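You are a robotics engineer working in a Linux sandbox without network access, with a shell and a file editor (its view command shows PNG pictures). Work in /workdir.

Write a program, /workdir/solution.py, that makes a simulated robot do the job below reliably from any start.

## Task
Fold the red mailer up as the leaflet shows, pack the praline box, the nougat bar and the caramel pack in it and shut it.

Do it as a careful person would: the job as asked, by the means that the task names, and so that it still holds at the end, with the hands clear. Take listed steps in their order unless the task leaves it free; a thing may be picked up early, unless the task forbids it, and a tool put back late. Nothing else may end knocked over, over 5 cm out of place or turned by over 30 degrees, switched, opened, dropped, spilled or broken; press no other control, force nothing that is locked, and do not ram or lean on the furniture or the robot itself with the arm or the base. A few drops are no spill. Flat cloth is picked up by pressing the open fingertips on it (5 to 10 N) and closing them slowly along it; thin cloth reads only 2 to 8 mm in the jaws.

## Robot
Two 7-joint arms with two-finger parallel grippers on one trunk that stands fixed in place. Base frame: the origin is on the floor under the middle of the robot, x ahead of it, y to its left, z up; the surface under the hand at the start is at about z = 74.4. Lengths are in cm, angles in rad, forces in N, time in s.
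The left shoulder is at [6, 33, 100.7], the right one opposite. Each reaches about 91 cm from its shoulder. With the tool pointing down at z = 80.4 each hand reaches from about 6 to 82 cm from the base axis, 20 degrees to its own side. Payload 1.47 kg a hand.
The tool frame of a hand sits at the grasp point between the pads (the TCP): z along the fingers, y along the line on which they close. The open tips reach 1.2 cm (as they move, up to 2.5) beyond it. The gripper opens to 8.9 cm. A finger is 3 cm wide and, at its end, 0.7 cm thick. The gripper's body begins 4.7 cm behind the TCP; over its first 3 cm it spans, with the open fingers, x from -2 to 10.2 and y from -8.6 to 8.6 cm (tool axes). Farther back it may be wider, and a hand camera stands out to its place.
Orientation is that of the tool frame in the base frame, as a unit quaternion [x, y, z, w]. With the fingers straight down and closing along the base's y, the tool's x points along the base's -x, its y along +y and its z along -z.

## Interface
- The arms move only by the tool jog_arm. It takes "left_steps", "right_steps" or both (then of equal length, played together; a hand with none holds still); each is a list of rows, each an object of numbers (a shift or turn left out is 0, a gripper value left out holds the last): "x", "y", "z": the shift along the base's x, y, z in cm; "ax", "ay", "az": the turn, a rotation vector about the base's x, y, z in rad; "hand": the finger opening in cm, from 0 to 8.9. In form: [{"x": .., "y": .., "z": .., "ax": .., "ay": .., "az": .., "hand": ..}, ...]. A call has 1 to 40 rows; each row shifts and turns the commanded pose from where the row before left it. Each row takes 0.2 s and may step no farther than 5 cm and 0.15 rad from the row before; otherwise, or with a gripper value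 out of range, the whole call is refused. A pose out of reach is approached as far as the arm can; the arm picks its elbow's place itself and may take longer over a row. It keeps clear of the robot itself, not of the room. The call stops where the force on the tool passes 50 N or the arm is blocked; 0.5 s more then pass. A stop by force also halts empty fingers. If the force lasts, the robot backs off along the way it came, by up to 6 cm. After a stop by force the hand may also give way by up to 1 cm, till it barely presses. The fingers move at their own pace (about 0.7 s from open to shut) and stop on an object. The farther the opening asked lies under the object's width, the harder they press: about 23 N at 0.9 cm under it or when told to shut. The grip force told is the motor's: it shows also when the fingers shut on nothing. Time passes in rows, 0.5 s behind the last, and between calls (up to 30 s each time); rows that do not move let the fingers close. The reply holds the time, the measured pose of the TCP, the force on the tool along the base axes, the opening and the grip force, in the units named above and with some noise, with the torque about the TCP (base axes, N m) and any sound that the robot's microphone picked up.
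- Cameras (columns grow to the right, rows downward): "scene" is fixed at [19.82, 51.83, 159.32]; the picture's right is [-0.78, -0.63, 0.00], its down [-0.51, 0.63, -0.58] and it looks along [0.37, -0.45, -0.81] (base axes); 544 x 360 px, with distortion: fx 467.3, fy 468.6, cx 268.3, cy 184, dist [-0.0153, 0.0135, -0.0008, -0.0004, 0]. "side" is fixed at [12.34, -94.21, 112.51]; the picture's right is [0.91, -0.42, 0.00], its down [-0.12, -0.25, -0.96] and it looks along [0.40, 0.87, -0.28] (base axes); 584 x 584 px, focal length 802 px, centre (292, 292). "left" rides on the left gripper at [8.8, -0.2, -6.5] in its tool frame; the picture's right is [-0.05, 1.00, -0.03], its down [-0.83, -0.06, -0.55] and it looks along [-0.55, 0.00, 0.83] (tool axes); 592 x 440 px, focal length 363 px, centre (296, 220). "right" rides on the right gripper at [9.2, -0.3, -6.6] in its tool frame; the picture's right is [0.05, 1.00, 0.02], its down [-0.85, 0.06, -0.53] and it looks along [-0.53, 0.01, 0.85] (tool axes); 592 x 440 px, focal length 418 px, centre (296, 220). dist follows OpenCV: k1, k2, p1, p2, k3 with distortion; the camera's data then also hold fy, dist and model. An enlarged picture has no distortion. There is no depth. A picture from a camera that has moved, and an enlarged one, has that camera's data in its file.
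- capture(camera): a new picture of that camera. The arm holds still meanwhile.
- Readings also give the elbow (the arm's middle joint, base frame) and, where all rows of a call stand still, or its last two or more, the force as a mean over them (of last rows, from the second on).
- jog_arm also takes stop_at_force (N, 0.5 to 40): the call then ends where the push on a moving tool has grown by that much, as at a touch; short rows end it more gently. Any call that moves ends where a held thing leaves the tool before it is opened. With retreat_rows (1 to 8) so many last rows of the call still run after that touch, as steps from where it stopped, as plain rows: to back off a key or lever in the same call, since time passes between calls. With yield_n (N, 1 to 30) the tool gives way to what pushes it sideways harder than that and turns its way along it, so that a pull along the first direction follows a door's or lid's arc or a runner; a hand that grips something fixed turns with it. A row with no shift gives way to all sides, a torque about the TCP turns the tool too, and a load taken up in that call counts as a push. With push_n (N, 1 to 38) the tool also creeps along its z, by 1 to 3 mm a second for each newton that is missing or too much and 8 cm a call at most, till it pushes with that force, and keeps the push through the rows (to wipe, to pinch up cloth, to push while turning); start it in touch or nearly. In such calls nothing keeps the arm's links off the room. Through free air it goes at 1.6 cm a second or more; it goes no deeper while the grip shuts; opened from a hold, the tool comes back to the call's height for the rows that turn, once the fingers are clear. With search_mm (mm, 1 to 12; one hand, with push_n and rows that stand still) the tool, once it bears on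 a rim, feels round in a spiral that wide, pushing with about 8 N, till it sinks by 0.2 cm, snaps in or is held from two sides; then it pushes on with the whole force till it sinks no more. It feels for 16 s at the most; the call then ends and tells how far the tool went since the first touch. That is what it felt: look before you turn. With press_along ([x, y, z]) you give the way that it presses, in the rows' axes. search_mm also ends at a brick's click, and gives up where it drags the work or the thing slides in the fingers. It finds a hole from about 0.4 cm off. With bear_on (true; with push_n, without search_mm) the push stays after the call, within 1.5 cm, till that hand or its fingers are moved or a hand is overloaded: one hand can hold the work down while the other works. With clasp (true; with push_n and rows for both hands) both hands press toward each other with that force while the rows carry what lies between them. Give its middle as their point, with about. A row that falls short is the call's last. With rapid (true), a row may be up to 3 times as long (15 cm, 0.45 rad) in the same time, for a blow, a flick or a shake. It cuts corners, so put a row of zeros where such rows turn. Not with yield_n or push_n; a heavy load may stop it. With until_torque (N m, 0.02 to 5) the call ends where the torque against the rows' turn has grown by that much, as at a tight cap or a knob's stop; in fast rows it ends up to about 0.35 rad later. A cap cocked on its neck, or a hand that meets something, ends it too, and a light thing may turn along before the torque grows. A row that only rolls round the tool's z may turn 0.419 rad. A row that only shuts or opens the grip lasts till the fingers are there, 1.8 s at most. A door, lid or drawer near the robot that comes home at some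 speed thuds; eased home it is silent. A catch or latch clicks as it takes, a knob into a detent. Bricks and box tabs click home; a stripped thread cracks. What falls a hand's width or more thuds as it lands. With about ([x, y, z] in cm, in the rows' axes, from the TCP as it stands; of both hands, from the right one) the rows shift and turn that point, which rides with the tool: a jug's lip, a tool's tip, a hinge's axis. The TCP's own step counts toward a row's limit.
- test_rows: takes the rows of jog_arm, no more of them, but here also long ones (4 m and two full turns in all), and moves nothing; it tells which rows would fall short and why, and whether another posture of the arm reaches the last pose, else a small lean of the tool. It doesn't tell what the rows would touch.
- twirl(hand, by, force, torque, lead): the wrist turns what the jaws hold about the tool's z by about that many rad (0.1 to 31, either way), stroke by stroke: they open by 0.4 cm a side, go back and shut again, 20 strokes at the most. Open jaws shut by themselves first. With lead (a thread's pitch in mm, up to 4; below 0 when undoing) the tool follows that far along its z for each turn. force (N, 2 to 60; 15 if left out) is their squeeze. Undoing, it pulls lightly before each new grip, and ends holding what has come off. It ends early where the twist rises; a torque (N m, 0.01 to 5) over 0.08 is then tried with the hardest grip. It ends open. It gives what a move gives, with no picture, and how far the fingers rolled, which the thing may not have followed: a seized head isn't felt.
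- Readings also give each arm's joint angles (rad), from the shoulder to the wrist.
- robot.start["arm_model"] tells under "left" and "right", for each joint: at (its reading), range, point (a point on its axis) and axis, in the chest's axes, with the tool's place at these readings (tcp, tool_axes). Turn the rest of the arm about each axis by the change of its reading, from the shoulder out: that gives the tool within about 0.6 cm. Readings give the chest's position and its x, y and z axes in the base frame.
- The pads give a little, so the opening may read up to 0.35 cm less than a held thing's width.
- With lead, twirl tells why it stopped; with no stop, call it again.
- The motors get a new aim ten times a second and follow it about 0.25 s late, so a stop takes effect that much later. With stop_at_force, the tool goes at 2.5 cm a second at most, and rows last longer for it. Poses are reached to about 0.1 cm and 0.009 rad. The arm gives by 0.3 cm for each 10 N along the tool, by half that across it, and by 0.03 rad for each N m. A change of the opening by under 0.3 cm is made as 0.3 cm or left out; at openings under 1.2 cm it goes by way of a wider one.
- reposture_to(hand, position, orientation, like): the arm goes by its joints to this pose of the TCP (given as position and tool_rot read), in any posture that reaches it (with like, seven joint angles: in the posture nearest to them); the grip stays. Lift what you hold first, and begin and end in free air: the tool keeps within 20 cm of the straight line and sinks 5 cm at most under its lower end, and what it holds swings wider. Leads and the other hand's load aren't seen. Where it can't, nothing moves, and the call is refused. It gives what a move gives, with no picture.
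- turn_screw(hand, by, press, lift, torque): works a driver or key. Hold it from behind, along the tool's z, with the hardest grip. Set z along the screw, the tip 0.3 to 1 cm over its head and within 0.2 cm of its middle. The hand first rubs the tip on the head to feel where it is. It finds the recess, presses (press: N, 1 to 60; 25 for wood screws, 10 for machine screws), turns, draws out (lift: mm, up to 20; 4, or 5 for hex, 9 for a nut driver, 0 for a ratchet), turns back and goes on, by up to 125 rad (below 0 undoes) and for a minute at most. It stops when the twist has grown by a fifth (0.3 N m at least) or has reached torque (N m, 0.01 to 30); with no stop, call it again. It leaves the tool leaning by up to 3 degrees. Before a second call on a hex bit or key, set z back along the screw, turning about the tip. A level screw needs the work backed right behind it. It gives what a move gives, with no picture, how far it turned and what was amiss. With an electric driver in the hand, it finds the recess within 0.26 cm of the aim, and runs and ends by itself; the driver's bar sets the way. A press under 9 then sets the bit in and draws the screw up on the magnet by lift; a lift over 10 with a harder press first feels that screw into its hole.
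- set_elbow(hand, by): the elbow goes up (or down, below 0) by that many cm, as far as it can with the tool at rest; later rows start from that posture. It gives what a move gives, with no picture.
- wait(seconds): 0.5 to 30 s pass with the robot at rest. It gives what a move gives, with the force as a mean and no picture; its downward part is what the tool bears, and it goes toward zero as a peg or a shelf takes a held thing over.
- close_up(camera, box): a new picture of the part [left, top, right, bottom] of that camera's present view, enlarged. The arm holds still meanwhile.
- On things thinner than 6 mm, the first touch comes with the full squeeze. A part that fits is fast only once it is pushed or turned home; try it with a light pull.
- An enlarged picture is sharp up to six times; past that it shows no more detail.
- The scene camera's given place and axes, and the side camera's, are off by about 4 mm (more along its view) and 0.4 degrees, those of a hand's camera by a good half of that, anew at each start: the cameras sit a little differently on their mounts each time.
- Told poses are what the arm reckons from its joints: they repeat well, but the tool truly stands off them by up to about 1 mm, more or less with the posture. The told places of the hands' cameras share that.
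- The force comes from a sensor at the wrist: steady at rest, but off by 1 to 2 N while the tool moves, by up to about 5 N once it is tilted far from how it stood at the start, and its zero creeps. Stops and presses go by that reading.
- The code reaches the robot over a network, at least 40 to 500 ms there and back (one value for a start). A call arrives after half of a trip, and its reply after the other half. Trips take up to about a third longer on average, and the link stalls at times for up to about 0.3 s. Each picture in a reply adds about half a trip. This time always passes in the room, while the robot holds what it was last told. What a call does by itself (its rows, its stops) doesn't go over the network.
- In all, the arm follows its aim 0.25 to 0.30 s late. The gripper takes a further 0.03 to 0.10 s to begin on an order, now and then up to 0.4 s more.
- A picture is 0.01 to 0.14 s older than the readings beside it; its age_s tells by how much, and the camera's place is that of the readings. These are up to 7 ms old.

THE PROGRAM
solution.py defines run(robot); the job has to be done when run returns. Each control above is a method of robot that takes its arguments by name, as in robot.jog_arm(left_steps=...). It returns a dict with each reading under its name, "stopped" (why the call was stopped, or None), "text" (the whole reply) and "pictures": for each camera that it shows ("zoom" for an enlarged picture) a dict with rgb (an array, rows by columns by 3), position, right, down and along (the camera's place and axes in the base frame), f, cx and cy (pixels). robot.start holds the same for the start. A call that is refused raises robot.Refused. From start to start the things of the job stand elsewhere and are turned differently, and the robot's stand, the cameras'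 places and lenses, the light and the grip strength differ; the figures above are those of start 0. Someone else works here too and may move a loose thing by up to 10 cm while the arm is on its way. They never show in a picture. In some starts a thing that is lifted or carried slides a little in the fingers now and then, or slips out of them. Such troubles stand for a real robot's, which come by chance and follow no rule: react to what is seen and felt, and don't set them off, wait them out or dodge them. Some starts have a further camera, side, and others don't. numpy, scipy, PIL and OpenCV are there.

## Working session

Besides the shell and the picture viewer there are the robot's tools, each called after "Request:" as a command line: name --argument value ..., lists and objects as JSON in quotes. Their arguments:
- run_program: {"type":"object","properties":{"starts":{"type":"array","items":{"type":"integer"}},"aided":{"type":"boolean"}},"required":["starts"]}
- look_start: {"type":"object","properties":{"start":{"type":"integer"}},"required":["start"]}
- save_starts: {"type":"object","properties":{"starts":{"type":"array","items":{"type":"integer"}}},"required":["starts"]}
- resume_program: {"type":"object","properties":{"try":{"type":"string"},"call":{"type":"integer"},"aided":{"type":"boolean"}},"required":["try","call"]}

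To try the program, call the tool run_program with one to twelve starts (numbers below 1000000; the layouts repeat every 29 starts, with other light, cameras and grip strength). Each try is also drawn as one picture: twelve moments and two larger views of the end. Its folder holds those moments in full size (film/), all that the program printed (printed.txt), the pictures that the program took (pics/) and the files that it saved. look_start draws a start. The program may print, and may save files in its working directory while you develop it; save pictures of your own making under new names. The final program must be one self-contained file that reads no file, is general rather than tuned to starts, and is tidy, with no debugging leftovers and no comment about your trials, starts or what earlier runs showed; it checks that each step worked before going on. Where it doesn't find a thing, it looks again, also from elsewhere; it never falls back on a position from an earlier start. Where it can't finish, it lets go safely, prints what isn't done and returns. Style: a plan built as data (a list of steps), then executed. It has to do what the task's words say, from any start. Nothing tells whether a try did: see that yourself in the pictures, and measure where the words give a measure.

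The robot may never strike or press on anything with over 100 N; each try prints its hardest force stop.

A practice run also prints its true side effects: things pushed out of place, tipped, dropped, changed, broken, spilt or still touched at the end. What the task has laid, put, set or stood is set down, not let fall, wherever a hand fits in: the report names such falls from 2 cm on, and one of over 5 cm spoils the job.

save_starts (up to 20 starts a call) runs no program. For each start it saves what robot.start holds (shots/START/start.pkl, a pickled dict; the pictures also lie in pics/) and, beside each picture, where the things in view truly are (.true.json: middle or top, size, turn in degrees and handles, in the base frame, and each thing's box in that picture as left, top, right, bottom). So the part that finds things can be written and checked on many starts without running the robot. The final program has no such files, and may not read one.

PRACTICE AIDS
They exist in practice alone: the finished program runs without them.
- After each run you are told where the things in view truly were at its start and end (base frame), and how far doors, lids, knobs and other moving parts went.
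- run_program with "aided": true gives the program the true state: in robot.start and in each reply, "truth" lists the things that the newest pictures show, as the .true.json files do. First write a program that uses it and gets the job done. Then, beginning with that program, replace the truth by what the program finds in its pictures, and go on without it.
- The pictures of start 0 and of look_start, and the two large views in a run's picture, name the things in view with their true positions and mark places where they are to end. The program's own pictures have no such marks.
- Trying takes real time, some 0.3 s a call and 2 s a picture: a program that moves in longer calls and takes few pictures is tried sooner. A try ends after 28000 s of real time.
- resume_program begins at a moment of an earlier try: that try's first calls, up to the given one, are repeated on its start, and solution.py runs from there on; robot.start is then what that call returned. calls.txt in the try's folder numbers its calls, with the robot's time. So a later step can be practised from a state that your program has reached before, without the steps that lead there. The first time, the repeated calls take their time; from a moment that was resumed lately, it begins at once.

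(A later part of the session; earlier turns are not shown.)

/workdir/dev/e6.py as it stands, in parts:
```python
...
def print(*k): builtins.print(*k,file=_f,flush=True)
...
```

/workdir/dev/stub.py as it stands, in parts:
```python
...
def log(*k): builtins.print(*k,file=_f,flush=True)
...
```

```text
truly, at the end (base frame, cm): red mailer middle [46.1, 22.7, 73.3], turned -98.0 degrees; praline box middle [46.1, 22.6, 74.3], turned -9.0 degrees; red mailer inside top [46.5, 22.6, 73.4], turned -98.0 degrees; nougat bar middle [44.8, 22.8, 75.9], turned -99.0 degrees; caramel pack middle [44.8, 22.8, 77.5], turned -99.0 degrees; red mailer left wall top middle [47.4, 31.6, 80.2], turned to 91.6 degrees (shut 90.0, open 0.0); red mailer right wall top middle [44.8, 13.8, 80.2], turned to 92.3 degrees (shut 90.0, open 0.0); red mailer left outer wall middle [47.4, 31.9, 76.8], turned to 89.6 degrees (shut 90.0, open 0.0); red mailer left lid wing middle [47.3, 30.3, 77.5], turned to 101.4 degrees (shut 90.0, open 0.0); red mailer right outer wall middle [44.7, 13.4, 76.8], turned to 89.6 degrees (shut 90.0, open 0.0); red mailer left front ear middle [44.1, 32.1, 76.6], turned to 89.5 degrees (shut 90.0, open 0.0); red mailer left inner wall middle [47.3, 31.2, 76.8], turned to 87.8 degrees (shut 90.0, open 0.0); red mailer right lid wing middle [45.1, 15.0, 77.4], turned to 99.7 degrees (shut 90.0, open 0.0); red mailer right front ear middle [41.5, 14.2, 76.6], turned to 89.5 degrees (shut 90.0, open 0.0); red mailer right inner wall middle [44.8, 14.1, 76.8], turned to 87.1 degrees (shut 90.0, open 0.0); red mailer left back ear middle [50.6, 31.1, 76.6], turned to 89.5 degrees (shut 90.0, open 0.0)
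truly, parts that move: red mailer right inner wall turns from 90 (shut) to 0 (open) degrees: 0 at the start, 0 to 129.4 on the way, 87.1 at the end; red mailer right outer wall turns from 90 (shut) to 0 (open) degrees: -0 at the start, -5.7 to 90.4 on the way, 89.6 at the end; red mailer front wall turns from 90 (shut) to 0 (open) degrees: 0 at the start, 0 to 132.7 on the way, 89.9 at the end; red mailer right front ear turns from 90 (shut) to 0 (open) degrees: -0 at the start, -0 to 157.2 on the way, 89.5 at the end; red mailer right wall top turns from 90 (shut) to 0 (open) degrees: 0 at the start, -2.4 to 94 on the way, 92.3 at the end; red mailer back wall turns from 90 (shut) to 0 (open) degrees: -0 at the start, -0.1 to 132.3 on the way, 90.5 at the end; red mailer right back ear turns from 90 (shut) to 0 (open) degrees: 0 at the start, -3.4 to 153.4 on the way, 89.5 at the end; red mailer left outer wall turns from 90 (shut) to 0 (open) degrees: -0 at the start, -0 to 90.5 on the way, 89.6 at the end
Could not raise the left side wall: the flap does not come off the table
The mailer is folded, packed and shut.

start 93: the program ran to its end; ended at 1013 s after 513 calls; force stops 0; side effects: none; picture: runs/090_start93/film.png
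truly, at the start (base frame, cm): red mailer middle [44.1, 17.1, 74.1], turned -90.0 degrees; praline box middle [58.4, -10.4, 74.9], turned -49.0 degrees; red mailer inside top [44.5, 17.1, 74.3], turned -90.0 degrees; nougat bar middle [51.7, -18.9, 74.7], turned 2.0 degrees; caramel pack middle [35.3, -3.4, 74.9], turned -73.0 degrees; red mailer front wall middle [34.8, 17.1, 74.1], turned to 0.0 degrees (shut 90.0, open 0.0); red mailer back wall middle [53.5, 17.1, 74.1], turned to -0.0 degrees (shut 90.0, open 0.0); red mailer right outer wall middle [44.1, 4.3, 74.1], turned to -0.0 degrees (shut 90.0, open 0.0); red mailer left outer wall middle [44.1, 29.9, 74.1], turned to -0.0 degrees (shut 90.0, open 0.0); red mailer right front ear middle [34.9, 5.4, 74.1], turned to -0.0 degrees (shut 90.0, open 0.0); red mailer left front ear middle [34.9, 28.7, 74.1], turned to -0.0 degrees (shut 90.0, open 0.0); red mailer right back ear middle [53.4, 5.4, 74.1], turned to 0.0 degrees (shut 90.0, open 0.0); red mailer left back ear middle [53.4, 28.7, 74.1], turned to 0.0 degrees (shut 90.0, open 0.0); red mailer right wall top middle [44.1, 0.5, 74.1], turned to 0.0 degrees (shut 90.0, open 0.0); red mailer left wall top middle [44.1, 33.6, 74.1], turned to 0.0 degrees (shut 90.0, open 0.0); red mailer right inner wall middle [44.1, -3.3, 74.1], turned to 0.0 degrees (shut 90.0, open 0.0)
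truly, at the end (base frame, cm): red mailer middle [45.5, 16.9, 74.1], turned -85.0 degrees; praline box middle [45.5, 16.7, 75.2], turned 4.0 degrees; red mailer inside top [45.9, 16.9, 74.3], turned -85.0 degrees; nougat bar middle [44.2, 16.6, 76.9], turned -86.0 degrees; caramel pack middle [44.0, 16.7, 78.5], turned -87.0 degrees; red mailer left wall top middle [44.7, 25.9, 81.0], turned to 91.0 degrees (shut 90.0, open 0.0); red mailer right wall top middle [46.2, 7.9, 81.0], turned to 90.6 degrees (shut 90.0, open 0.0); red mailer left outer wall middle [44.7, 26.2, 77.6], turned to 89.6 degrees (shut 90.0, open 0.0); red mailer right outer wall middle [46.3, 7.6, 77.6], turned to 89.6 degrees (shut 90.0, open 0.0); red mailer left lid wing middle [45.0, 24.6, 78.3], turned to 100.8 degrees (shut 90.0, open 0.0); red mailer right front ear middle [43.0, 7.6, 77.5], turned to 89.5 degrees (shut 90.0, open 0.0); red mailer right lid wing middle [46.3, 9.2, 78.3], turned to 100.5 degrees (shut 90.0, open 0.0); red mailer left front ear middle [41.4, 25.6, 77.5], turned to 89.5 degrees (shut 90.0, open 0.0); red mailer left inner wall middle [44.7, 25.5, 77.6], turned to 88.5 degrees (shut 90.0, open 0.0); red mailer right inner wall middle [46.2, 8.3, 77.6], turned to 88.8 degrees (shut 90.0, open 0.0); red mailer left back ear middle [47.9, 26.2, 77.4], turned to 89.5 degrees (shut 90.0, open 0.0)
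truly, parts that move: red mailer front wall turns from 90 (shut) to 0 (open) degrees: 0 at the start, 0 to 132.8 on the way, 89.7 at the end; red mailer back wall turns from 90 (shut) to 0 (open) degrees: -0 at the start, -0.1 to 132.3 on the way, 90.7 at the end; red mailer right outer wall turns from 90 (shut) to 0 (open) degrees: -0 at the start, -5.6 to 90.5 on the way, 89.6 at the end; red mailer left outer wall turns from 90 (shut) to 0 (open) degrees: -0 at the start, -0 to 90.4 on the way, 89.6 at the end; red mailer right front ear turns from 90 (shut) to 0 (open) degrees: -0 at the start, -0 to 157 on the way, 89.5 at the end; red mailer left front ear turns from 90 (shut) to 0 (open) degrees: -0 at the start, -2 to 157.6 on the way, 89.5 at the end; red mailer right back ear turns from 90 (shut) to 0 (open) degrees: 0 at the start, -3.8 to 153.8 on the way, 89.5 at the end; red mailer left back ear turns from 90 (shut) to 0 (open) degrees: 0 at the start, 0 to 155 on the way, 89.5 at the end
The mailer is folded, packed and shut.

start 95: the program ran to its end; ended at 1125 s after 531 calls; force stops 0; side effects: none; picture: runs/090_start95/film.png
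truly, at the start (base frame, cm): red mailer middle [51.7, 10.4, 74.6], turned -93.0 degrees; praline box middle [38.9, -9.1, 75.2], turned -106.0 degrees; red mailer inside top [52.1, 10.4, 74.7], turned -93.0 degrees; nougat bar middle [50.5, -26.7, 75.2], turned -151.0 degrees; caramel pack middle [65.0, -13.4, 75.3], turned 83.0 degrees; red mailer left front ear middle [43.0, 22.4, 74.6], turned to -0.0 degrees (shut 90.0, open 0.0); red mailer front wall middle [42.3, 10.8, 74.6], turned to 0.0 degrees (shut 90.0, open 0.0); red mailer left outer wall middle [52.2, 23.2, 74.6], turned to -0.0 degrees (shut 90.0, open 0.0); red mailer right inner wall middle [50.7, -9.9, 74.6], turned to 0.0 degrees (shut 90.0, open 0.0); red mailer left wall top middle [52.4, 27.0, 74.6], turned to 0.0 degrees (shut 90.0, open 0.0); red mailer right wall top middle [50.9, -6.2, 74.6], turned to 0.0 degrees (shut 90.0, open 0.0); red mailer left inner wall middle [52.6, 30.7, 74.6], turned to 0.0 degrees (shut 90.0, open 0.0); red mailer right front ear middle [41.9, -0.8, 74.6], turned to -0.0 degrees (shut 90.0, open 0.0); red mailer left back ear middle [61.4, 21.6, 74.6], turned to 0.0 degrees (shut 90.0, open 0.0); red mailer right outer wall middle [51.1, -2.4, 74.6], turned to -0.0 degrees (shut 90.0, open 0.0); red mailer back wall middle [61.0, 10.0, 74.6], turned to -0.0 degrees (shut 90.0, open 0.0)
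truly, at the end (base frame, cm): nougat bar middle [52.7, 10.3, 77.1], turned -88.0 degrees; red mailer left wall top middle [53.5, 19.6, 81.5], turned to 91.2 degrees (shut 90.0, open 0.0); red mailer right wall top middle [54.2, 1.5, 81.5], turned to 91.2 degrees (shut 90.0, open 0.0); red mailer left outer wall middle [53.4, 19.9, 78.0], turned to 89.6 degrees (shut 90.0, open 0.0); red mailer right outer wall middle [54.2, 1.2, 78.0], turned to 89.6 degrees (shut 90.0, open 0.0); red mailer left lid wing middle [53.7, 18.2, 78.7], turned to 101.5 degrees (shut 90.0, open 0.0); red mailer right lid wing middle [54.3, 2.8, 78.7], turned to 100.7 degrees (shut 90.0, open 0.0); red mailer left inner wall middle [53.5, 19.2, 78.0], turned to 88.2 degrees (shut 90.0, open 0.0); red mailer right inner wall middle [54.2, 1.9, 78.0], turned to 88.2 degrees (shut 90.0, open 0.0); red mailer lid middle [53.9, 10.5, 81.2], turned to 91.5 degrees (shut 90.0, open 0.0); red mailer front wall middle [47.9, 10.3, 78.0], turned to 89.4 degrees (shut 90.0, open 0.0); red mailer tuck flap middle [48.2, 10.3, 77.9], turned to 88.1 degrees (shut 90.0, open 0.0); red mailer back wall middle [59.7, 10.8, 78.0], turned to 90.8 degrees (shut 90.0, open 0.0); gingerbread roof plank middle [43.6, 52.5, 74.8], turned -16.0 degrees; gingerbread roof plank middle [51.6, 54.2, 74.8], turned 2.0 degrees; gingerbread roof plank middle [57.8, 54.2, 74.8], turned -2.0 degrees
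truly, parts that move: red mailer left front ear turns from 90 (shut) to 0 (open) degrees: -0 at the start, -2.2 to 157.2 on the way, 89.5 at the end; red mailer front wall turns from 90 (shut) to 0 (open) degrees: 0 at the start, 0 to 132.5 on the way, 89.4 at the end; red mailer left outer wall turns from 90 (shut) to 0 (open) degrees: -0 at the start, -0 to 90.4 on the way, 89.6 at the end; red mailer right inner wall turns from 90 (shut) to 0 (open) degrees: 0 at the start, 0 to 131.3 on the way, 88.2 at the end; red mailer left wall top turns from 90 (shut) to 0 (open) degrees: 0 at the start, -1 to 93.1 on the way, 91.2 at the end; red mailer right wall top turns from 90 (shut) to 0 (open) degrees: 0 at the start, -1.6 to 93.2 on the way, 91.2 at the end; red mailer left inner wall turns from 90 (shut) to 0 (open) degrees: 0 at the start, 0 to 125.5 on the way, 88.2 at the end; red mailer right front ear turns from 90 (shut) to 0 (open) degrees: -0 at the start, -0 to 157.5 on the way, 89.5 at the end
Could not pack the nougat bar: it is not between the fingers
The mailer is folded, packed and shut.

start 97: the program ran to its end; ended at 1218 s after 516 calls; force stops 0; side effects: none; picture: runs/090_start97/film.png
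truly, at the start (base frame, cm): red mailer middle [37.6, 21.8, 73.4], turned -87.0 degrees; praline box middle [36.0, -10.8, 74.1], turned -85.0 degrees; red mailer inside top [38.0, 21.8, 73.5], turned -87.0 degrees; nougat bar middle [60.9, 1.0, 74.0], turned 125.0 degrees; caramel pack middle [45.7, -7.5, 74.1], turned 80.0 degrees; red mailer right inner wall middle [38.6, 1.5, 73.4], turned to 0.0 degrees (shut 90.0, open 0.0); red mailer back wall middle [47.0, 22.2, 73.4], turned to -0.0 degrees (shut 90.0, open 0.0); red mailer right wall top middle [38.4, 5.2, 73.4], turned to 0.0 degrees (shut 90.0, open 0.0); red mailer left outer wall middle [37.0, 34.6, 73.4], turned to -0.0 degrees (shut 90.0, open 0.0); red mailer front wall middle [28.3, 21.3, 73.4], turned to 0.0 degrees (shut 90.0, open 0.0); red mailer left back ear middle [46.2, 33.8, 73.4], turned to 0.0 degrees (shut 90.0, open 0.0); red mailer left wall top middle [36.8, 38.4, 73.4], turned to 0.0 degrees (shut 90.0, open 0.0); red mailer left front ear middle [27.8, 33.0, 73.4], turned to -0.0 degrees (shut 90.0, open 0.0); red mailer right outer wall middle [38.2, 9.0, 73.4], turned to -0.0 degrees (shut 90.0, open 0.0); red mailer right back ear middle [47.4, 10.6, 73.4], turned to 0.0 degrees (shut 90.0, open 0.0); red mailer lid middle [56.1, 22.7, 73.4], turned to -0.0 degrees (shut 90.0, open 0.0)
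truly, at the end (base frame, cm): red mailer middle [41.0, 21.8, 73.4], turned -85.0 degrees; praline box middle [41.2, 21.6, 74.4], turned 5.0 degrees; red mailer inside top [41.4, 21.8, 73.5], turned -85.0 degrees; nougat bar middle [39.9, 21.5, 76.0], turned 95.0 degrees; caramel pack middle [39.8, 21.5, 77.6], turned 95.0 degrees; red mailer left wall top middle [40.1, 30.8, 80.3], turned to 91.7 degrees (shut 90.0, open 0.0); red mailer right wall top middle [41.8, 12.8, 80.3], turned to 89.0 degrees (shut 90.0, open 0.0); red mailer left outer wall middle [40.1, 31.1, 76.9], turned to 89.6 degrees (shut 90.0, open 0.0); red mailer right outer wall middle [41.8, 12.5, 76.9], turned to 89.6 degrees (shut 90.0, open 0.0); red mailer left lid wing middle [40.4, 29.5, 77.5], turned to 100.5 degrees (shut 90.0, open 0.0); red mailer right front ear middle [38.5, 12.5, 76.7], turned to 89.5 degrees (shut 90.0, open 0.0); red mailer right lid wing middle [41.8, 14.1, 77.5], turned to 100.6 degrees (shut 90.0, open 0.0); red mailer left front ear middle [36.8, 30.5, 76.7], turned to 89.5 degrees (shut 90.0, open 0.0); red mailer left inner wall middle [40.1, 30.4, 76.9], turned to 87.7 degrees (shut 90.0, open 0.0); red mailer right inner wall middle [41.8, 13.2, 76.9], turned to 90.4 degrees (shut 90.0, open 0.0); red mailer left back ear middle [43.3, 31.1, 76.7], turned to 89.5 degrees (shut 90.0, open 0.0)
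truly, parts that move: red mailer right inner wall turns from 90 (shut) to 0 (open) degrees: 0 at the start, 0 to 130.8 on the way, 90.4 at the end; red mailer back wall turns from 90 (shut) to 0 (open) degrees: -0 at the start, -0.1 to 131.8 on the way, 90.8 at the end; red mailer right wall top turns from 90 (shut) to 0 (open) degrees: 0 at the start, -1.4 to 91 on the way, 89 at the end; red mailer left outer wall turns from 90 (shut) to 0 (open) degrees: -0 at the start, -0 to 90.4 on the way, 89.6 at the end; red mailer front wall turns from 90 (shut) to 0 (open) degrees: 0 at the start, 0 to 132.8 on the way, 89.4 at the end; red mailer left back ear turns from 90 (shut) to 0 (open) degrees: 0 at the start, 0 to 155.4 on the way, 89.5 at the end; red mailer left wall top turns from 90 (shut) to 0 (open) degrees: 0 at the start, -1.7 to 94 on the way, 91.7 at the end; red mailer left front ear turns from 90 (shut) to 0 (open) degrees: -0 at the start, -1.7 to 158 on the way, 89.5 at the end
The mailer is folded, packed and shut.

start 98: the program ran to its end; ended at 1132 s after 518 calls; force stops 0; side effects: none; picture: runs/090_start98/film.png
truly, at the start (base frame, cm): red mailer middle [47.9, 18.8, 74.5], turned -93.0 degrees; praline box middle [46.0, -26.8, 75.2], turned 165.0 degrees; red mailer inside top [48.3, 18.8, 74.6], turned -93.0 degrees; nougat bar middle [68.4, -2.7, 75.2], turned -82.0 degrees; caramel pack middle [55.5, -12.3, 75.1], turned -72.0 degrees; red mailer front wall middle [38.6, 19.4, 74.5], turned to 0.0 degrees (shut 90.0, open 0.0); red mailer left front ear middle [39.4, 31.0, 74.5], turned to -0.0 degrees (shut 90.0, open 0.0); red mailer right inner wall middle [46.7, -1.5, 74.5], turned to 0.0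 degrees (shut 90.0, open 0.0); red mailer left outer wall middle [48.7, 31.6, 74.5], turned to -0.0 degrees (shut 90.0, open 0.0); red mailer right wall top middle [46.9, 2.2, 74.5], turned to 0.0 degrees (shut 90.0, open 0.0); red mailer right front ear middle [38.0, 7.7, 74.5], turned to -0.0 degrees (shut 90.0, open 0.0); red mailer left wall top middle [48.9, 35.3, 74.5], turned to 0.0 degrees (shut 90.0, open 0.0); red mailer back wall middle [57.3, 18.2, 74.5], turned to -0.0 degrees (shut 90.0, open 0.0); red mailer right outer wall middle [47.1, 6.0, 74.5], turned to -0.0 degrees (shut 90.0, open 0.0); red mailer left inner wall middle [49.2, 39.1, 74.5], turned to 0.0 degrees (shut 90.0, open 0.0); red mailer left back ear middle [57.8, 29.8, 74.5], turned to 0.0 degrees (shut 90.0, open 0.0)
truly, at the end (base frame, cm): red mailer middle [49.7, 19.5, 74.5], turned -90.0 degrees; praline box middle [49.9, 19.4, 75.5], turned 180.0 degrees; red mailer inside top [50.1, 19.5, 74.6], turned -90.0 degrees; nougat bar middle [48.5, 19.5, 77.2], turned -90.0 degrees; caramel pack middle [48.5, 19.4, 78.7], turned -90.0 degrees; red mailer left wall top middle [49.6, 28.5, 81.4], turned to 90.8 degrees (shut 90.0, open 0.0); red mailer right wall top middle [49.7, 10.5, 81.4], turned to 88.6 degrees (shut 90.0, open 0.0); red mailer left outer wall middle [49.6, 28.8, 78.0], turned to 89.6 degrees (shut 90.0, open 0.0); red mailer right outer wall middle [49.7, 10.1, 78.0], turned to 89.6 degrees (shut 90.0, open 0.0); red mailer left lid wing middle [49.8, 27.2, 78.6], turned to 100.7 degrees (shut 90.0, open 0.0); red mailer right front ear middle [46.4, 10.5, 77.8], turned to 89.5 degrees (shut 90.0, open 0.0); red mailer right lid wing middle [49.9, 11.8, 78.6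], turned to 101.1 degrees (shut 90.0, open 0.0); red mailer left front ear middle [46.3, 28.5, 77.8], turned to 89.5 degrees (shut 90.0, open 0.0); red mailer left inner wall middle [49.6, 28.1, 78.0], turned to 88.6 degrees (shut 90.0, open 0.0); red mailer right inner wall middle [49.7, 10.8, 78.0], turned to 90.8 degrees (shut 90.0, open 0.0); red mailer left back ear middle [52.8, 28.5, 77.8], turned to 89.5 degrees (shut 90.0, open 0.0)
truly, parts that move: red mailer front wall turns from 90 (shut) to 0 (open) degrees: 0 at the start, 0 to 132.7 on the way, 89.4 at the end; red mailer left front ear turns from 90 (shut) to 0 (open) degrees: -0 at the start, -1.8 to 158.2 on the way, 89.5 at the end; red mailer right inner wall turns from 90 (shut) to 0 (open) degrees: 0 at the start, 0 to 133.1 on the way, 90.8 at the end; red mailer left outer wall turns from 90 (shut) to 0 (open) degrees: -0 at the start, -0 to 90.4 on the way, 89.6 at the end; red mailer right wall top turns from 90 (shut) to 0 (open) degrees: 0 at the start, -2.3 to 90.8 on the way, 88.6 at the end; red mailer right front ear turns from 90 (shut) to 0 (open) degrees: -0 at the start, -0 to 157.8 on the way, 89.5 at the end; red mailer left wall top turns from 90 (shut) to 0 (open) degrees: 0 at the start, -1.2 to 92.9 on the way, 90.8 at the end; red mailer back wall turns from 90 (shut) to 0 (open) degrees: -0 at the start, -0.1 to 132.4 on the way, 90.8 at the end
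The mailer is folded, packed and shut.

start 99: the program ran to its end; ended at 1120 s after 536 calls; force stops 0; side effects: none; picture: runs/090_start99/film.png
truly, at the start (base frame, cm): red mailer middle [34.3, 18.2, 74.8], turned -87.0 degrees; praline box middle [51.4, -15.2, 75.5], turned 44.0 degrees; red mailer inside top [34.7, 18.2, 75.0], turned -87.0 degrees; nougat bar middle [37.4, -12.7, 75.4], turned 76.0 degrees; caramel pack middle [50.8, -0.5, 75.4], turned -3.0 degrees; red mailer right inner wall middle [35.3, -2.1, 74.8], turned to 0.0 degrees (shut 90.0, open 0.0); red mailer right wall top middle [35.1, 1.6, 74.8], turned to 0.0 degrees (shut 90.0, open 0.0); red mailer right back ear middle [44.1, 7.0, 74.8], turned to 0.0 degrees (shut 90.0, open 0.0); red mailer right outer wall middle [34.9, 5.4, 74.8], turned to -0.0 degrees (shut 90.0, open 0.0); red mailer back wall middle [43.6, 18.6, 74.8], turned to -0.0 degrees (shut 90.0, open 0.0); red mailer right lid wing middle [53.4, 8.3, 74.8], turned to 0.0 degrees (shut 90.0, open 0.0); red mailer left back ear middle [42.9, 30.2, 74.8], turned to 0.0 degrees (shut 90.0, open 0.0); red mailer lid middle [52.8, 19.1, 74.8], turned to -0.0 degrees (shut 90.0, open 0.0); red mailer left outer wall middle [33.7, 31.0, 74.8], turned to -0.0 degrees (shut 90.0, open 0.0); red mailer left lid wing middle [52.3, 29.9, 74.8], turned to 0.0 degrees (shut 90.0, open 0.0); red mailer right front ear middle [25.7, 6.1, 74.8], turned to -0.0 degrees (shut 90.0, open 0.0)
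truly, at the end (base frame, cm): red mailer middle [37.5, 11.1, 74.8], turned -83.0 degrees; praline box middle [37.6, 11.0, 75.8], turned -174.0 degrees; red mailer inside top [37.9, 11.1, 75.0], turned -83.0 degrees; nougat bar middle [36.3, 10.8, 77.3], turned 96.0 degrees; caramel pack middle [36.3, 10.7, 78.9], turned -84.0 degrees; red mailer left wall top middle [36.4, 20.0, 81.7], turned to 89.1 degrees (shut 90.0, open 0.0); red mailer right wall top middle [38.5, 2.1, 81.7], turned to 87.6 degrees (shut 90.0, open 0.0); red mailer left outer wall middle [36.4, 20.3, 78.3], turned to 89.6 degrees (shut 90.0, open 0.0); red mailer right outer wall middle [38.5, 1.8, 78.3], turned to 89.6 degrees (shut 90.0, open 0.0); red mailer left lid wing middle [36.7, 18.7, 79.0], turned to 100.9 degrees (shut 90.0, open 0.0); red mailer right front ear middle [35.2, 1.7, 78.2], turned to 89.5 degrees (shut 90.0, open 0.0); red mailer right lid wing middle [38.5, 3.4, 79.0], turned to 101.0 degrees (shut 90.0, open 0.0); red mailer left inner wall middle [36.5, 19.6, 78.3], turned to 90.3 degrees (shut 90.0, open 0.0); red mailer left front ear middle [33.2, 19.6, 78.2], turned to 89.5 degrees (shut 90.0, open 0.0); red mailer right inner wall middle [38.5, 2.5, 78.3], turned to 91.8 degrees (shut 90.0, open 0.0); red mailer left back ear middle [39.6, 20.4, 78.1], turned to 89.5 degrees (shut 90.0, open 0.0)
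truly, parts that move: red mailer right inner wall turns from 90 (shut) to 0 (open) degrees: 0 at the start, -0.1 to 130.9 on the way, 91.8 at the end; red mailer right wall top turns from 90 (shut) to 0 (open) degrees: 0 at the start, -2.9 to 89.9 on the way, 87.6 at the end; red mailer right back ear turns from 90 (shut) to 0 (open) degrees: 0 at the start, -3.8 to 153.3 on the way, 89.5 at the end; red mailer right outer wall turns from 90 (shut) to 0 (open) degrees: -0 at the start, -5.2 to 90.5 on the way, 89.6 at the end; red mailer back wall turns from 90 (shut) to 0 (open) degrees: -0 at the start, -0 to 132.2 on the way, 90.8 at the end; red mailer right lid wing turns from 90 (shut) to 0 (open) degrees: 0 at the start, -5.7 to 168.9 on the way, 101 at the end; red mailer left back ear turns from 90 (shut) to 0 (open) degrees: 0 at the start, 0 to 154.8 on the way, 89.5 at the end; red mailer lid turns from 90 (shut) to 0 (open) degrees: -0 at the start, -10.1 to 91.5 on the way, 91.5 at the end
The mailer is folded, packed and shut.

start 101: the program ran to its end; ended at 1178 s after 535 calls; force stops 0; side effects: none; picture: runs/090_start101/film.png
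truly, at the start (base frame, cm): red mailer middle [36.1, 13.7, 74.6], turned -112.0 degrees; praline box middle [29.7, -34.5, 75.4], turned -36.0 degrees; red mailer inside top [36.4, 13.5, 74.8], turned -112.0 degrees; nougat bar middle [44.9, -24.4, 75.3], turned 84.0 degrees; caramel pack middle [51.7, -12.7, 75.3], turned 26.0 degrees; red mailer back wall middle [44.8, 10.2, 74.6], turned to -0.0 degrees (shut 90.0, open 0.0); red mailer left back ear middle [48.9, 21.1, 74.6], turned to 0.0 degrees (shut 90.0, open 0.0); red mailer lid middle [53.3, 6.8, 74.6], turned to -0.0 degrees (shut 90.0, open 0.0); red mailer left outer wall middle [40.8, 25.6, 74.6], turned to -0.0 degrees (shut 90.0, open 0.0); red mailer left lid wing middle [57.3, 16.8, 74.6], turned to 0.0 degrees (shut 90.0, open 0.0); red mailer right back ear middle [40.3, -0.6, 74.6], turned to 0.0 degrees (shut 90.0, open 0.0); red mailer left wall top middle [42.2, 29.1, 74.6], turned to 0.0 degrees (shut 90.0, open 0.0); red mailer front wall middle [27.4, 17.1, 74.6], turned to 0.0 degrees (shut 90.0, open 0.0); red mailer right outer wall middle [31.3, 1.8, 74.6], turned to -0.0 degrees (shut 90.0, open 0.0); red mailer right lid wing middle [49.3, -3.2, 74.6], turned to 0.0 degrees (shut 90.0, open 0.0); red mailer left inner wall middle [43.5, 32.5, 74.6], turned to 0.0 degrees (shut 90.0, open 0.0)
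truly, at the end (base frame, cm): red mailer middle [44.8, 10.0, 74.6], turned -106.0 degrees; praline box middle [44.9, 9.9, 75.7], turned 164.0 degrees; red mailer inside top [45.2, 9.9, 74.8], turned -106.0 degrees; nougat bar middle [43.4, 10.2, 77.4], turned -106.0 degrees; caramel pack middle [43.5, 10.3, 79.0], turned -106.0 degrees; red mailer left wall top middle [47.2, 18.6, 81.5], turned to 92.1 degrees (shut 90.0, open 0.0); red mailer right wall top middle [42.3, 1.3, 81.6], turned to 88.1 degrees (shut 90.0, open 0.0); red mailer left outer wall middle [47.3, 19.0, 78.1], turned to 89.6 degrees (shut 90.0, open 0.0); red mailer left lid wing middle [47.0, 17.3, 78.8], turned to 100.9 degrees (shut 90.0, open 0.0); red mailer right outer wall middle [42.2, 1.0, 78.1], turned to 89.6 degrees (shut 90.0, open 0.0); red mailer left front ear middle [44.1, 19.5, 78.0], turned to 89.5 degrees (shut 90.0, open 0.0); red mailer right front ear middle [39.2, 2.2, 78.0], turned to 89.5 degrees (shut 90.0, open 0.0); red mailer right lid wing middle [42.8, 2.5, 78.8], turned to 100.5 degrees (shut 90.0, open 0.0); red mailer left inner wall middle [47.1, 18.3, 78.1], turned to 87.3 degrees (shut 90.0, open 0.0); red mailer right inner wall middle [42.4, 1.6, 78.2], turned to 91.3 degrees (shut 90.0, open 0.0); red mailer left back ear middle [50.3, 17.8, 77.9], turned to 89.5 degrees (shut 90.0, open 0.0)
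truly, parts that move: red mailer back wall turns from 90 (shut) to 0 (open) degrees: -0 at the start, -0 to 132.4 on the way, 90.6 at the end; red mailer left back ear turns from 90 (shut) to 0 (open) degrees: 0 at the start, -4 to 153 on the way, 89.5 at the end; red mailer lid turns from 90 (shut) to 0 (open) degrees: -0 at the start, -10 to 91.5 on the way, 91.5 at the end; red mailer left outer wall turns from 90 (shut) to 0 (open) degrees: -0 at the start, -4.8 to 90.4 on the way, 89.6 at the end; red mailer left lid wing turns from 90 (shut) to 0 (open) degrees: 0 at the start, 0 to 169.2 on the way, 100.9 at the end; red mailer right back ear turns from 90 (shut) to 0 (open) degrees: 0 at the start, 0 to 153.8 on the way, 89.5 at the end; red mailer left wall top turns from 90 (shut) to 0 (open) degrees: 0 at the start, -0.3 to 94.3 on the way, 92.1 at the end; red mailer front wall turns from 90 (shut) to 0 (open) degrees: 0 at the start, 0 to 131.7 on the way, 89.7 at the end
The mailer is folded, packed and shut.
```

```bash
cd /workdir; dev/s 090; dev/l 090_start68 | sed -n '/== shut/,$p'
```

```text
start101 found 0.83 dz 0.29 drags 0 takes 5 looks 0.93 0.95 0.95 card 0.00 0.00 0.00 0.00 0.00 0.00 0.00  rolls 2c 2c slid -0.12 0.19 -0.06 packed 984 1125 880 894 pile -0.1 bent -2.4 home -0.15
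start66 found 0.84 dz 0.16 drags 0 takes 4 looks 0.95 0.96 0.96 card 0.00 0.00 0.00 0.00 0.00 0.00 0.00  rolls 2c 2c slid -0.16 0.15 -0.15 packed 1024 1004 913 874 pile -0.1 bent -1.7 home -0.16
start68 found 0.86 dz 0.15 drags 0 takes 4 looks 0.49 0.61 0.63 card 0.00 0.00 0.00 0.00 0.00 0.00 0.00  rolls 2c 2c slid 0.19 0.07 0.03 packed 997 1021 1031 1063 pile -0.1 bent -8.3 -2.5 home 0.45 -0.10
    == shut the lid 466 951   TROUBLE the tuck is not inside l F[-0.1  0.4 -0.1] w8.60 r F[0. 0. 0.] w8.57 [3.3 0.7 0.1] 8/0 L=55 LLW=102 RLW=100 TF=40
start87 found 0.87 dz 0.10 drags 0 takes 4 looks 0.97 0.97 0.98 card 0.00 0.00 0.00 0.00 0.00 0.00 0.00  rolls 3c 2c slid 0.19 0.08 -0.04 packed 1097 955 1101 1056 pile 0.1 bent -2.6 home -0.12
start89 found 0.86 dz 0.11 drags 0 takes 4 looks 0.92 0.95 0.95 card 0.00 0.00 0.00 0.00 0.00 0.00 0.00  rolls 2c 2c slid 0.07 -0.07 -0.07 packed 1147 1113 992 985 pile 0.1 bent -1.9 home -0.14
start90 found 0.88 dz 0.07 drags 0 takes 4 looks 0.96 0.97 0.98 card 0.00 0.00 0.00 0.00 0.00 0.00 0.00  rolls 3c 2c slid 0.78 -0.02 -0.16 packed 905 1028 851 839 pile -0.1 bent -3.5 home -0.06
start92 found 0.87 dz 0.19 drags 0 takes 10 looks 0.91 0.95 0.96 card 0.00 0.00 0.00 0.00 0.00 0.00 0.00  rolls 2c 4c slid 0.05 0.01 -0.12 packed 1068 915 866 801 pile -0.3 bent -1.4 home -0.12
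    == raise the left side wall 174 450   TROUBLE the flap does not come off the table l F[-0.6 -0.3  0.2] w8.59 r F[-0.6 -0.4 25.1] w5.24 [0.  0.  0.1] 0/0 BW=58 FW=67 LBE=75 RBE=74
start93 found 0.90 dz 0.11 drags 0 takes 4 looks 0.96 0.96 0.97 card 0.00 0.00 0.00 0.00 0.00 0.00 0.00  rolls 2c 2c slid 0.04 0.04 0.05 packed 930 1079 1197 1214 pile 0.5 bent -2.3 home -0.11
start95 found 0.88 dz 0.21 drags 0 takes 4 looks 0.97 0.97 0.98 card 0.00 0.00 0.00 0.00 0.00 0.00 0.00  rolls 2c 2c slid 0.02 0.20 -0.03 packed 1069 1019 806 867 pile -0.1 bent -3.3 home -0.10
    == pack the nougat bar 367 785   TROUBLE it is not between the fingers l F[-0.4 -0.1  0. ] w8.56 r F[-1.1 -0.3 -1. ] w2.75 [-0.1  0.1  0.2] -0/0 
start97 found 0.81 dz 0.29 drags 0 takes 5 looks 0.96 0.97 0.97 card 0.00 0.00 0.00 0.00 0.00 0.00 0.00  rolls 2c 2c slid 0.04 0.19 0.01 packed 963 1094 1044 1094 pile -0.1 bent -1.6 home -0.09
start98 found 0.88 dz 0.19 drags 0 takes 4 looks 0.96 0.97 0.97 card 0.00 0.00 0.00 0.00 0.00 0.00 0.00  rolls 3c 2c slid -0.20 -0.12 -0.05 packed 1206 1112 959 957 pile -0.1 bent -2.4 home -0.09
start99 found 0.91 dz 0.13 drags 1 takes 4 looks 0.92 0.92 0.92 card 0.00 0.00 0.00 0.00 0.00 0.00 0.00  rolls 2c 2c slid 0.19 -0.18 -0.18 packed 1151 914 903 937 pile -0.5 bent -2.7 home -0.13
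== shut the lid 466 951
  down r F[-0.7  0.5  1. ] w0.00 l F[-1.4  1.6  8.8] w8.08 [-0.   0.3  0.1] 0/0 L=82 LLW=102 TF=4
  firm r F[-0.3  0.   0.6] w0.00 l F[-3.7  1.  28.4] w8.44 [-0.   0.3  0.1] 0/0 L=82 LLW=102 TF=4
  bent [-6.46 -3.3  10.2 ] r F[-8.3 -2.   0.6] w0.00 l F[-2.1  1.3 27.8] w8.44 [0.6 0.2 0.1] 2/0 L=84 LLW=102 TF=68
  horn [-7.   -3.37  9.24] r F[-4.9 -0.6 10.1] w0.00 [0.6 0.2 0.1] 2/0 L=86 LLW=102 TF=60
  pressed to 50 l F[-0.4  0.7 -0.4] w0.00 r F[-0.8 -0.1  0.7] w0.00 [2.1 0.4 0.1] 6/0 L=86 LLW=102 RLW=100 TF=58
  tilted r F[-2.  -0.1  2.7] w0.00 l F[-0.2  0.6 -0.3] w0.00 [2.5 0.4 0.1] 7/0 L=85 LLW=102 RLW=100 TF=69
  pressed to 69 l F[-0.2  0.6 -0.3] w0.00 r F[-1.   0.2  0.6] w0.00 [2.9 0.6 0.1] 8/0 L=83 LLW=102 RLW=100 TF=66
  pressed to 86 l F[0.5 0.9 1.2] w0.00 r F[-0.2  0.1  0. ] w8.57 [3.3 0.7 0.1] 8/0 L=86 LLW=102 RLW=100 TF=46
  home 0.45 l F[0.  0.6 1. ] w0.00 [3.3 0.7 0.1] 8/0 L=87 LLW=102 RLW=100 TF=40
  joints [-0.307, -0.531, 0.005, 2.313, 0.0, 1.36, 1.351] [0.908, -0.037, -0.161, 1.862, -0.005, 1.312, 2.236] [-1.96 22.03 31.04] [ -1.97 -22.05  31.
  TROUBLE the tuck is not inside l F[-0.1  0.4 -0.1] w8.60 r F[0. 0. 0.] w8.57 [3.3 0.7 0.1] 8/0 L=55 LLW=102 RLW=100 TF=40
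== shut the lid 512 1054
  down r F[-0.6  0.5  0.4] w0.00 l F[-0.9  1.   8.2] w8.12  L=70 LLW=102 RLW=99 TF=46
  firm r F[-0.3  0.1  0.3] w0.00 l F[-4.2  1.8 28.3] w8.41  L=70 LLW=102 RLW=99 TF=46
  bent [-6.04 -3.23 10.46] r F[-2.5  0.7  0.6] w0.00 l F[-3.9  0.8 28.7] w8.41  L=38 LLW=102 RLW=99 TF=105
  horn [-6.1  -3.27  9.39] r F[-0.8  3.3 12.2] w0.00  L=43 LLW=102 RLW=99 TF=108
  pressed to 50 l F[4.3 0.6 6.3] w0.00 r F[-4.1  0.9 14.9] w0.00  L=47 LLW=102 RLW=99 TF=110
  tilted r F[-2.4  1.2 14.5] w0.00 l F[1.  1.1 1.7] w0.00  L=51 LLW=102 RLW=99 TF=110
  pressed to 69 l F[0.5 1.2 2.7] w0.00 r F[-2.4  1.2 14.5] w0.00  L=69 LLW=102 RLW=99 TF=110
  pressed to 86 l F[-0.1  0.4  0.7] w0.00 r F[-0.3 -0.  -0.1] w8.57 [0.4 0.1 0.1] 1/0 L=87 LLW=102 RLW=99 TF=92
  home -0.10 l F[-0.2  1.   0. ] w0.00 [0.4 0.1 0.1] 1/0 L=92 LLW=102 RLW=99 TF=88
  card 0.00   L=92 LLW=102 RLW=99
STATE {'mounts': {1: [0.0666, 0.3193, 0.1132, 0.001, -0.0015, 0.006], -1: [-0.0122, 0.0934, -0.0941, -0.002, -0.0018, -0.0006]}, 'tables': {1: [0.2700
```

```bash
cd /workdir; sed -n '/== raise the left side/,/== roll the left/p' runs/090_start92/log.txt | cut -c1-160
```

```text
== raise the left side wall 174 450
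  look left 1.00  [0.  0.  0.1] 0/0 BW=58 FW=67 LBE=75 RBE=74
  level 0.38 l F[-1.  -0.8  3.4] w8.65 [0.  0.  0.1] 0/0 BW=58 FW=67 LBE=75 RBE=74
  bite 0.20 l F[ 0.3  2.9 -0.1] w8.68 [0.  0.  0.1] 0/0 BW=58 FW=67 LBE=75 RBE=74
  bite 0.51 l F[1.  6.2 0. ] w8.71 [0.  0.  0.1] 0/0 BW=58 FW=67 LBE=75 RBE=74
  bite 0.59 l F[0.4 7.4 0.1] w8.77 [0.  0.  0.1] 0/0 BW=58 FW=67 LBE=75 RBE=74
  top l F[-0.1  0.3 -0.2] w8.59 [0.  0.  0.1] 0/0 BW=58 FW=67 LBE=75 RBE=74
  taken l F[-1.  -0.4  0.4] w0.00 [0.  0.  0.1] 0/0 BW=58 FW=67 LBE=75 RBE=74
  level 0.43 l F[-0.3 -0.6  1.7] w8.56 [0.  0.  0.1] 0/0 BW=58 FW=67 LBE=75 RBE=74
  bite 0.20 l F[0.5 3.  0. ] w8.65 [0.  0.  0.1] 0/0 BW=58 FW=67 LBE=75 RBE=74
  bite 0.61 l F[0.5 7.8 0. ] w8.71 [0.  0.  0.1] 0/0 BW=58 FW=67 LBE=75 RBE=74
  top l F[-0.2 -0.1  0.2] w8.56 [0.  0.  0.1] 0/0 BW=58 FW=67 LBE=75 RBE=74
  taken l F[-0.7 -0.2  0.4] w0.00 [0.  0.  0.1] 0/0 BW=58 FW=67 LBE=75 RBE=74
  level 0.40 l F[-0.5 -1.   3.3] w8.59 [0.  0.  0.1] 0/0 BW=58 FW=67 LBE=75 RBE=74
  bite 0.20 l F[0.2 2.1 1.7] w8.65 [0.  0.  0.1] 0/0 BW=58 FW=67 LBE=75 RBE=74
  bite 0.68 l F[1.5 8.9 0.3] w8.77 [0.  0.  0.1] 0/0 BW=58 FW=67 LBE=75 RBE=74
  top l F[ 0.1  0.  -0.3] w8.56 [0.  0.  0.1] 0/0 BW=58 FW=67 LBE=75 RBE=74
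  taken l F[-0.8 -0.5  0.3] w0.00 [0.  0.  0.1] 0/0 BW=58 FW=67 LBE=75 RBE=74
  level 0.43 l F[-1.  -0.6  3.1] w8.59 [0.  0.  0.1] 0/0 BW=58 FW=67 LBE=75 RBE=74
  bite 0.20 l F[ 0.4  3.3 -0.2] w8.65 [0.  0.  0.1] 0/0 BW=58 FW=67 LBE=75 RBE=74
  bite 0.70 l F[0.8 9.2 0. ] w8.77 [0.  0.  0.1] 0/0 BW=58 FW=67 LBE=75 RBE=74
  bite 0.77 l F[0.6 9.1 0. ] w8.77 [0.  0.  0.1] 0/0 BW=58 FW=67 LBE=75 RBE=74
  bite 0.86 l F[-0.3 10.6  0.2] w8.80 [0.  0.  0.1] 0/0 BW=58 FW=67 LBE=75 RBE=74
  top l F[0.2 0.3 0.2] w8.56 [0.  0.  0.1] 0/0 BW=58 FW=67 LBE=75 RBE=74
  taken l F[-0.9 -0.6  0.2] w0.00 [0.  0.  0.1] 0/0 BW=58 FW=67 LBE=75 RBE=74
  joints [-0.436, 0.188, 0.216, 2.274, 0.082, 0.738, -0.553] [0.874, 0.714, 0.077, 1.791, 0.264, 0.295, 2.524] [-0.01 18.04  8.73] [-0.01 -3.81  2.77]
  TROUBLE the flap does not come off the table l F[-0.6 -0.3  0.2] w8.59 r F[-0.6 -0.4 25.1] w5.24 [0.  0.  0.1] 0/0 BW=58 FW=67 LBE=75 RBE=74
   ! 236 jog_arm ['row 2 (right hand): LEFT'] ['r'] [-0.5, -0.4, -0.1] [-0.1, -0.5, 0.1] [([44.5, 23.1], -104.0)]
== raise the left side wall 240 598
  look left 1.00  [-0.  -0.1  0.1] 0/0 LBE=75 RBE=74 RFE=80
  look left 1.00  [ 0.  -0.   0.1] 1/0 BW=60 FW=67 LBE=75 RBE=74 RFE=80
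  level 0.37 l F[-0.1 -1.1  3.5] w8.59 [ 0.  -0.   0.1] 1/0 BW=60 FW=67 LBE=75 RBE=74 RFE=80
  bite 0.20 l F[-0.   1.3  1.9] w8.65 [ 0.  -0.   0.1] 1/0 BW=60 FW=67 LBE=75 RBE=74 RFE=80
  bite 0.63 l F[0.9 7.  0.1] w8.71 [ 0.  -0.   0.1] 1/0 BW=60 FW=67 LBE=75 RBE=74 RFE=80
  top l F[-0.  -0.2 -0.1] w8.59 [ 0.  -0.   0.1] 1/0 BW=60 FW=67 LBE=75 RBE=74 RFE=80
  taken l F[-0.8 -0.3  0.4] w0.00 [ 0.  -0.   0.1] 1/0 BW=60 FW=67 LBE=75 RBE=74 RFE=80
  level 0.40 l F[ 0.  -0.4  1.8] w8.59 [ 0.  -0.   0.1] 1/0 BW=60 FW=67 LBE=75 RBE=74 RFE=80
  bite 0.20 l F[0.2 1.7 2. ] w8.59 [ 0.  -0.   0.1] 1/0 BW=60 FW=67 LBE=75 RBE=74 RFE=80
  bite 0.71 l F[0.3 7.6 0.3] w8.71 [ 0.  -0.   0.1] 1/0 BW=60 FW=67 LBE=75 RBE=74 RFE=80
  bite 0.79 l F[-0.   9.   0.6] w8.77 [ 0.  -0.   0.1] 1/0 BW=60 FW=67 LBE=75 RBE=74 RFE=80
  top l F[-0.3 -0.1 -0.2] w8.56 [ 0.  -0.   0.1] 1/0 BW=60 FW=67 LBE=75 RBE=74 RFE=80
  taken l F[-0.9 -0.2 -0.1] w0.00 [ 0.  -0.   0.1] 1/0 BW=60 FW=67 LBE=75 RBE=74 RFE=80
  level 0.35 l F[ 0.  -0.9  2.8] w8.65 [ 0.  -0.   0.1] 1/0 BW=60 FW=67 LBE=75 RBE=74 RFE=80
  bite 0.20 l F[0.1 2.2 1.1] w8.68 [ 0.  -0.   0.1] 1/0 BW=60 FW=67 LBE=75 RBE=74 RFE=80
  bite 0.67 l F[ 0.3  7.9 -0.3] w8.80 [ 0.  -0.   0.1] 1/0 BW=60 FW=67 LBE=75 RBE=74 RFE=80
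  top l F[-1.9  4.7  6.8] w8.80 [ 0.  -0.   0.1] 1/0 BW=60 FW=67 LBE=75 LIW=55 LWT=11 RBE=74 RFE=80
  taken l F[-0.3 -5.1  0.2] w0.31 [0.  0.1 0.1] 1/0 BW=60 FW=67 LBE=75 LIW=47 LOW=7 LWT=10 RBE=74 RFE=80
  88 l F[ 0.7  1.2 -4.5] w0.28 [0.  0.1 0.1] 1/0 BW=60 FW=67 LIW=8 RBE=74 RFE=80
  55 l F[-0.1 -1.2 -1.2] w0.28 [0.  0.1 0.1] 1/0 BW=60 FW=67 LIW=22 LOW=60 RBE=74 RFE=80
   ! 288 jog_arm ['row 3 (right hand): LEFT'] ['r'] [-0.5, -0.4, -0.1] [0.4, -0.3, 0.1] [([44.7, 23.4], -104.0)]
  way 0.30 shift 0  [0.  0.1 0.1] 1/0 BW=60 FW=67 LIW=22 LOW=59
  left l F[-0.6 -0.5 -0.1] w4.96 [0.  0.1 0.1] 1/0 BW=60 FW=67 LIW=22 LOW=50
== roll the left inner wall in 292 729
```

```bash
cd /workdir; cat > /tmp/takes.py <<'E'
import glob,re
for d in sorted(glob.glob('/workdir/runs/0[789]*')):
    try: t=open(d+'/log.txt').read()
    except: continue
    out=[]
    for sec in re.findall(r'== raise.*?(?=\n==|\Z)',t,re.S):
        name=''.join(w[0] for w in sec.split('\n')[0].split()[3:5])
        r=re.findall(r'taken . F.*? w(\S+)',sec)
        s=''.join('Y' if .12<float(x)<.8 else 'n' for x in r)
        if s!='Y': out.append(name+':'+s)
    if out: print(d.split('/')[-1],*out)
E
python3 /tmp/takes.py; grep -l "== raise the left side" runs/0[789]*/log.txt | wc -l; for d in runs/090*; do echo $d $(grep -E "^  (down|bent)" $d/log.txt | sed -E 's/ w[0-9.]+//g; s/l F\[[^]]*\]//' | tr '\n' ' ' | tr -s ' '); done
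```

```text
076_start35 fw:nY
076_start43 rs:nY
078_start38 fw:nY
078_start63 ls:nnnn
078_start67 rs:nY
082_start64 fw:nY
082_start72 fw:nY
082_start94 rs:nY
090_start101 rs:nY
090_start92 ls:nnnn ls:nnY
090_start97 fw:nY
53
runs/090_start101 down r F[0.1 1.2 1. ] [0.1 0.1 0.1] 0/0 L=82 LLW=101 TF=3 bent [-5.97 -3.18 10.47] r F[-2.4 -0.5 0.9] [0.1 0.1 0.1] 0/0 L=45 LLW=101 RLW=101 TF=111
runs/090_start66 down r F[1. 0.2 1. ] [0. 0.2 0.1] 1/0 L=82 LLW=101 TF=3 bent [-5.82 -3.31 10.45] r F[-1.7 -0.8 0.8] [0. 0.2 0.1] 1/0 L=45 LLW=101 RLW=100 TF=112
runs/090_start68 down r F[-0.7 0.5 1. ] [-0. 0.3 0.1] 0/0 L=82 LLW=102 TF=4 bent [-6.46 -3.3 10.2 ] r F[-8.3 -2. 0.6] [0.6 0.2 0.1] 2/0 L=84 LLW=102 TF=68 down r F[-0.6 0.5 0.4] [0.1 0.2 0.1] 0/0 L=70 LLW=102 RLW=99 TF=46 bent [-6.04 -3.23 10.46] r F[-2.5 0.7 0.6] [0.1 0.2 0.1] 0/0 L=38 LLW=102 RLW=99 TF=105
runs/090_start87 down r F[0. 1.2 0.7] [-0.2 0.3 0.1] 0/0 L=82 LLW=101 TF=3 bent [-5.87 -3.26 10.46] r F[-2.6 1.6 0. ] [0. 0.2 0.1] 1/0 L=46 LLW=101 RLW=101 TF=112
runs/090_start89 down r F[ 1.1 -0.8 1.4] [0.1 0.2 0.1] 0/0 L=82 LLW=101 TF=3 bent [-5.89 -3.27 10.44] r F[-1.9 -0.6 0.4] [0.1 0.2 0.1] 0/0 L=44 LLW=101 RLW=100 TF=112
runs/090_start90 down r F[-1. 1. 0.6] [-0.1 0.3 0.2] 1/0 L=82 LLW=102 TF=3 bent [-5.91 -3.32 10.39] r F[-3.5 1.3 0.5] [0. 0.2 0.2] 1/0 L=44 LLW=102 RLW=100 TF=112
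runs/090_start92 down r F[1.2 0.1 1.1] [-0.1 0.2 0.1] 0/0 L=82 LLW=102 TF=3 bent [-5.89 -3.17 10.51] r F[-1.4 -0.3 0.6] [0. 0.2 0.1] 0/0 L=44 LLW=102 RLW=100 TF=112
runs/090_start93 down r F[-0.8 -0.7 0.7] [-0. 0.1 0.1] -0/0 L=82 LLW=101 TF=3 bent [-5.98 -3.31 10.41] r F[-2.3 0.6 0.4] [0.1 0.1 0.1] -0/0 L=45 LLW=101 RLW=101 TF=111
runs/090_start95 down r F[-1.1 0.2 -0.3] [-0.1 0. 0.2] 1/0 L=83 LLW=102 TF=3 bent [-5.81 -3.36 10.45] r F[-3.3 0.3 -1.1] [-0.1 0. 0.2] 1/0 L=45 LLW=102 RLW=101 TF=113
runs/090_start97 down r F[0.7 0.8 1. ] [0.1 0.2 0.2] 1/0 L=82 LLW=100 TF=3 bent [-5.87 -3.38 10.49] r F[-1.6 0.7 0.6] [0.1 0.2 0.2] 1/0 L=44 LLW=100 RLW=101 TF=112
runs/090_start98 down r F[-0.1 1. 1.2] [-0.1 0.1 0.2] 0/0 L=82 LLW=101 TF=3 bent [-5.91 -3.33 10.5 ] r F[-2.4 1.8 0.3] [0. 0.1 0.2] 1/0 L=45 LLW=101 RLW=101 TF=111
runs/090_start99 down r F[-0.2 0.5 1.1] [-0.1 0.1 0.1] 0/0 L=82 LLW=101 TF=3 bent [-5.87 -3.25 10.43] r F[-2.7 1.5 0.4] [-0. 0.1 0.1] 0/0 L=45 LLW=101 RLW=101 TF=112
```

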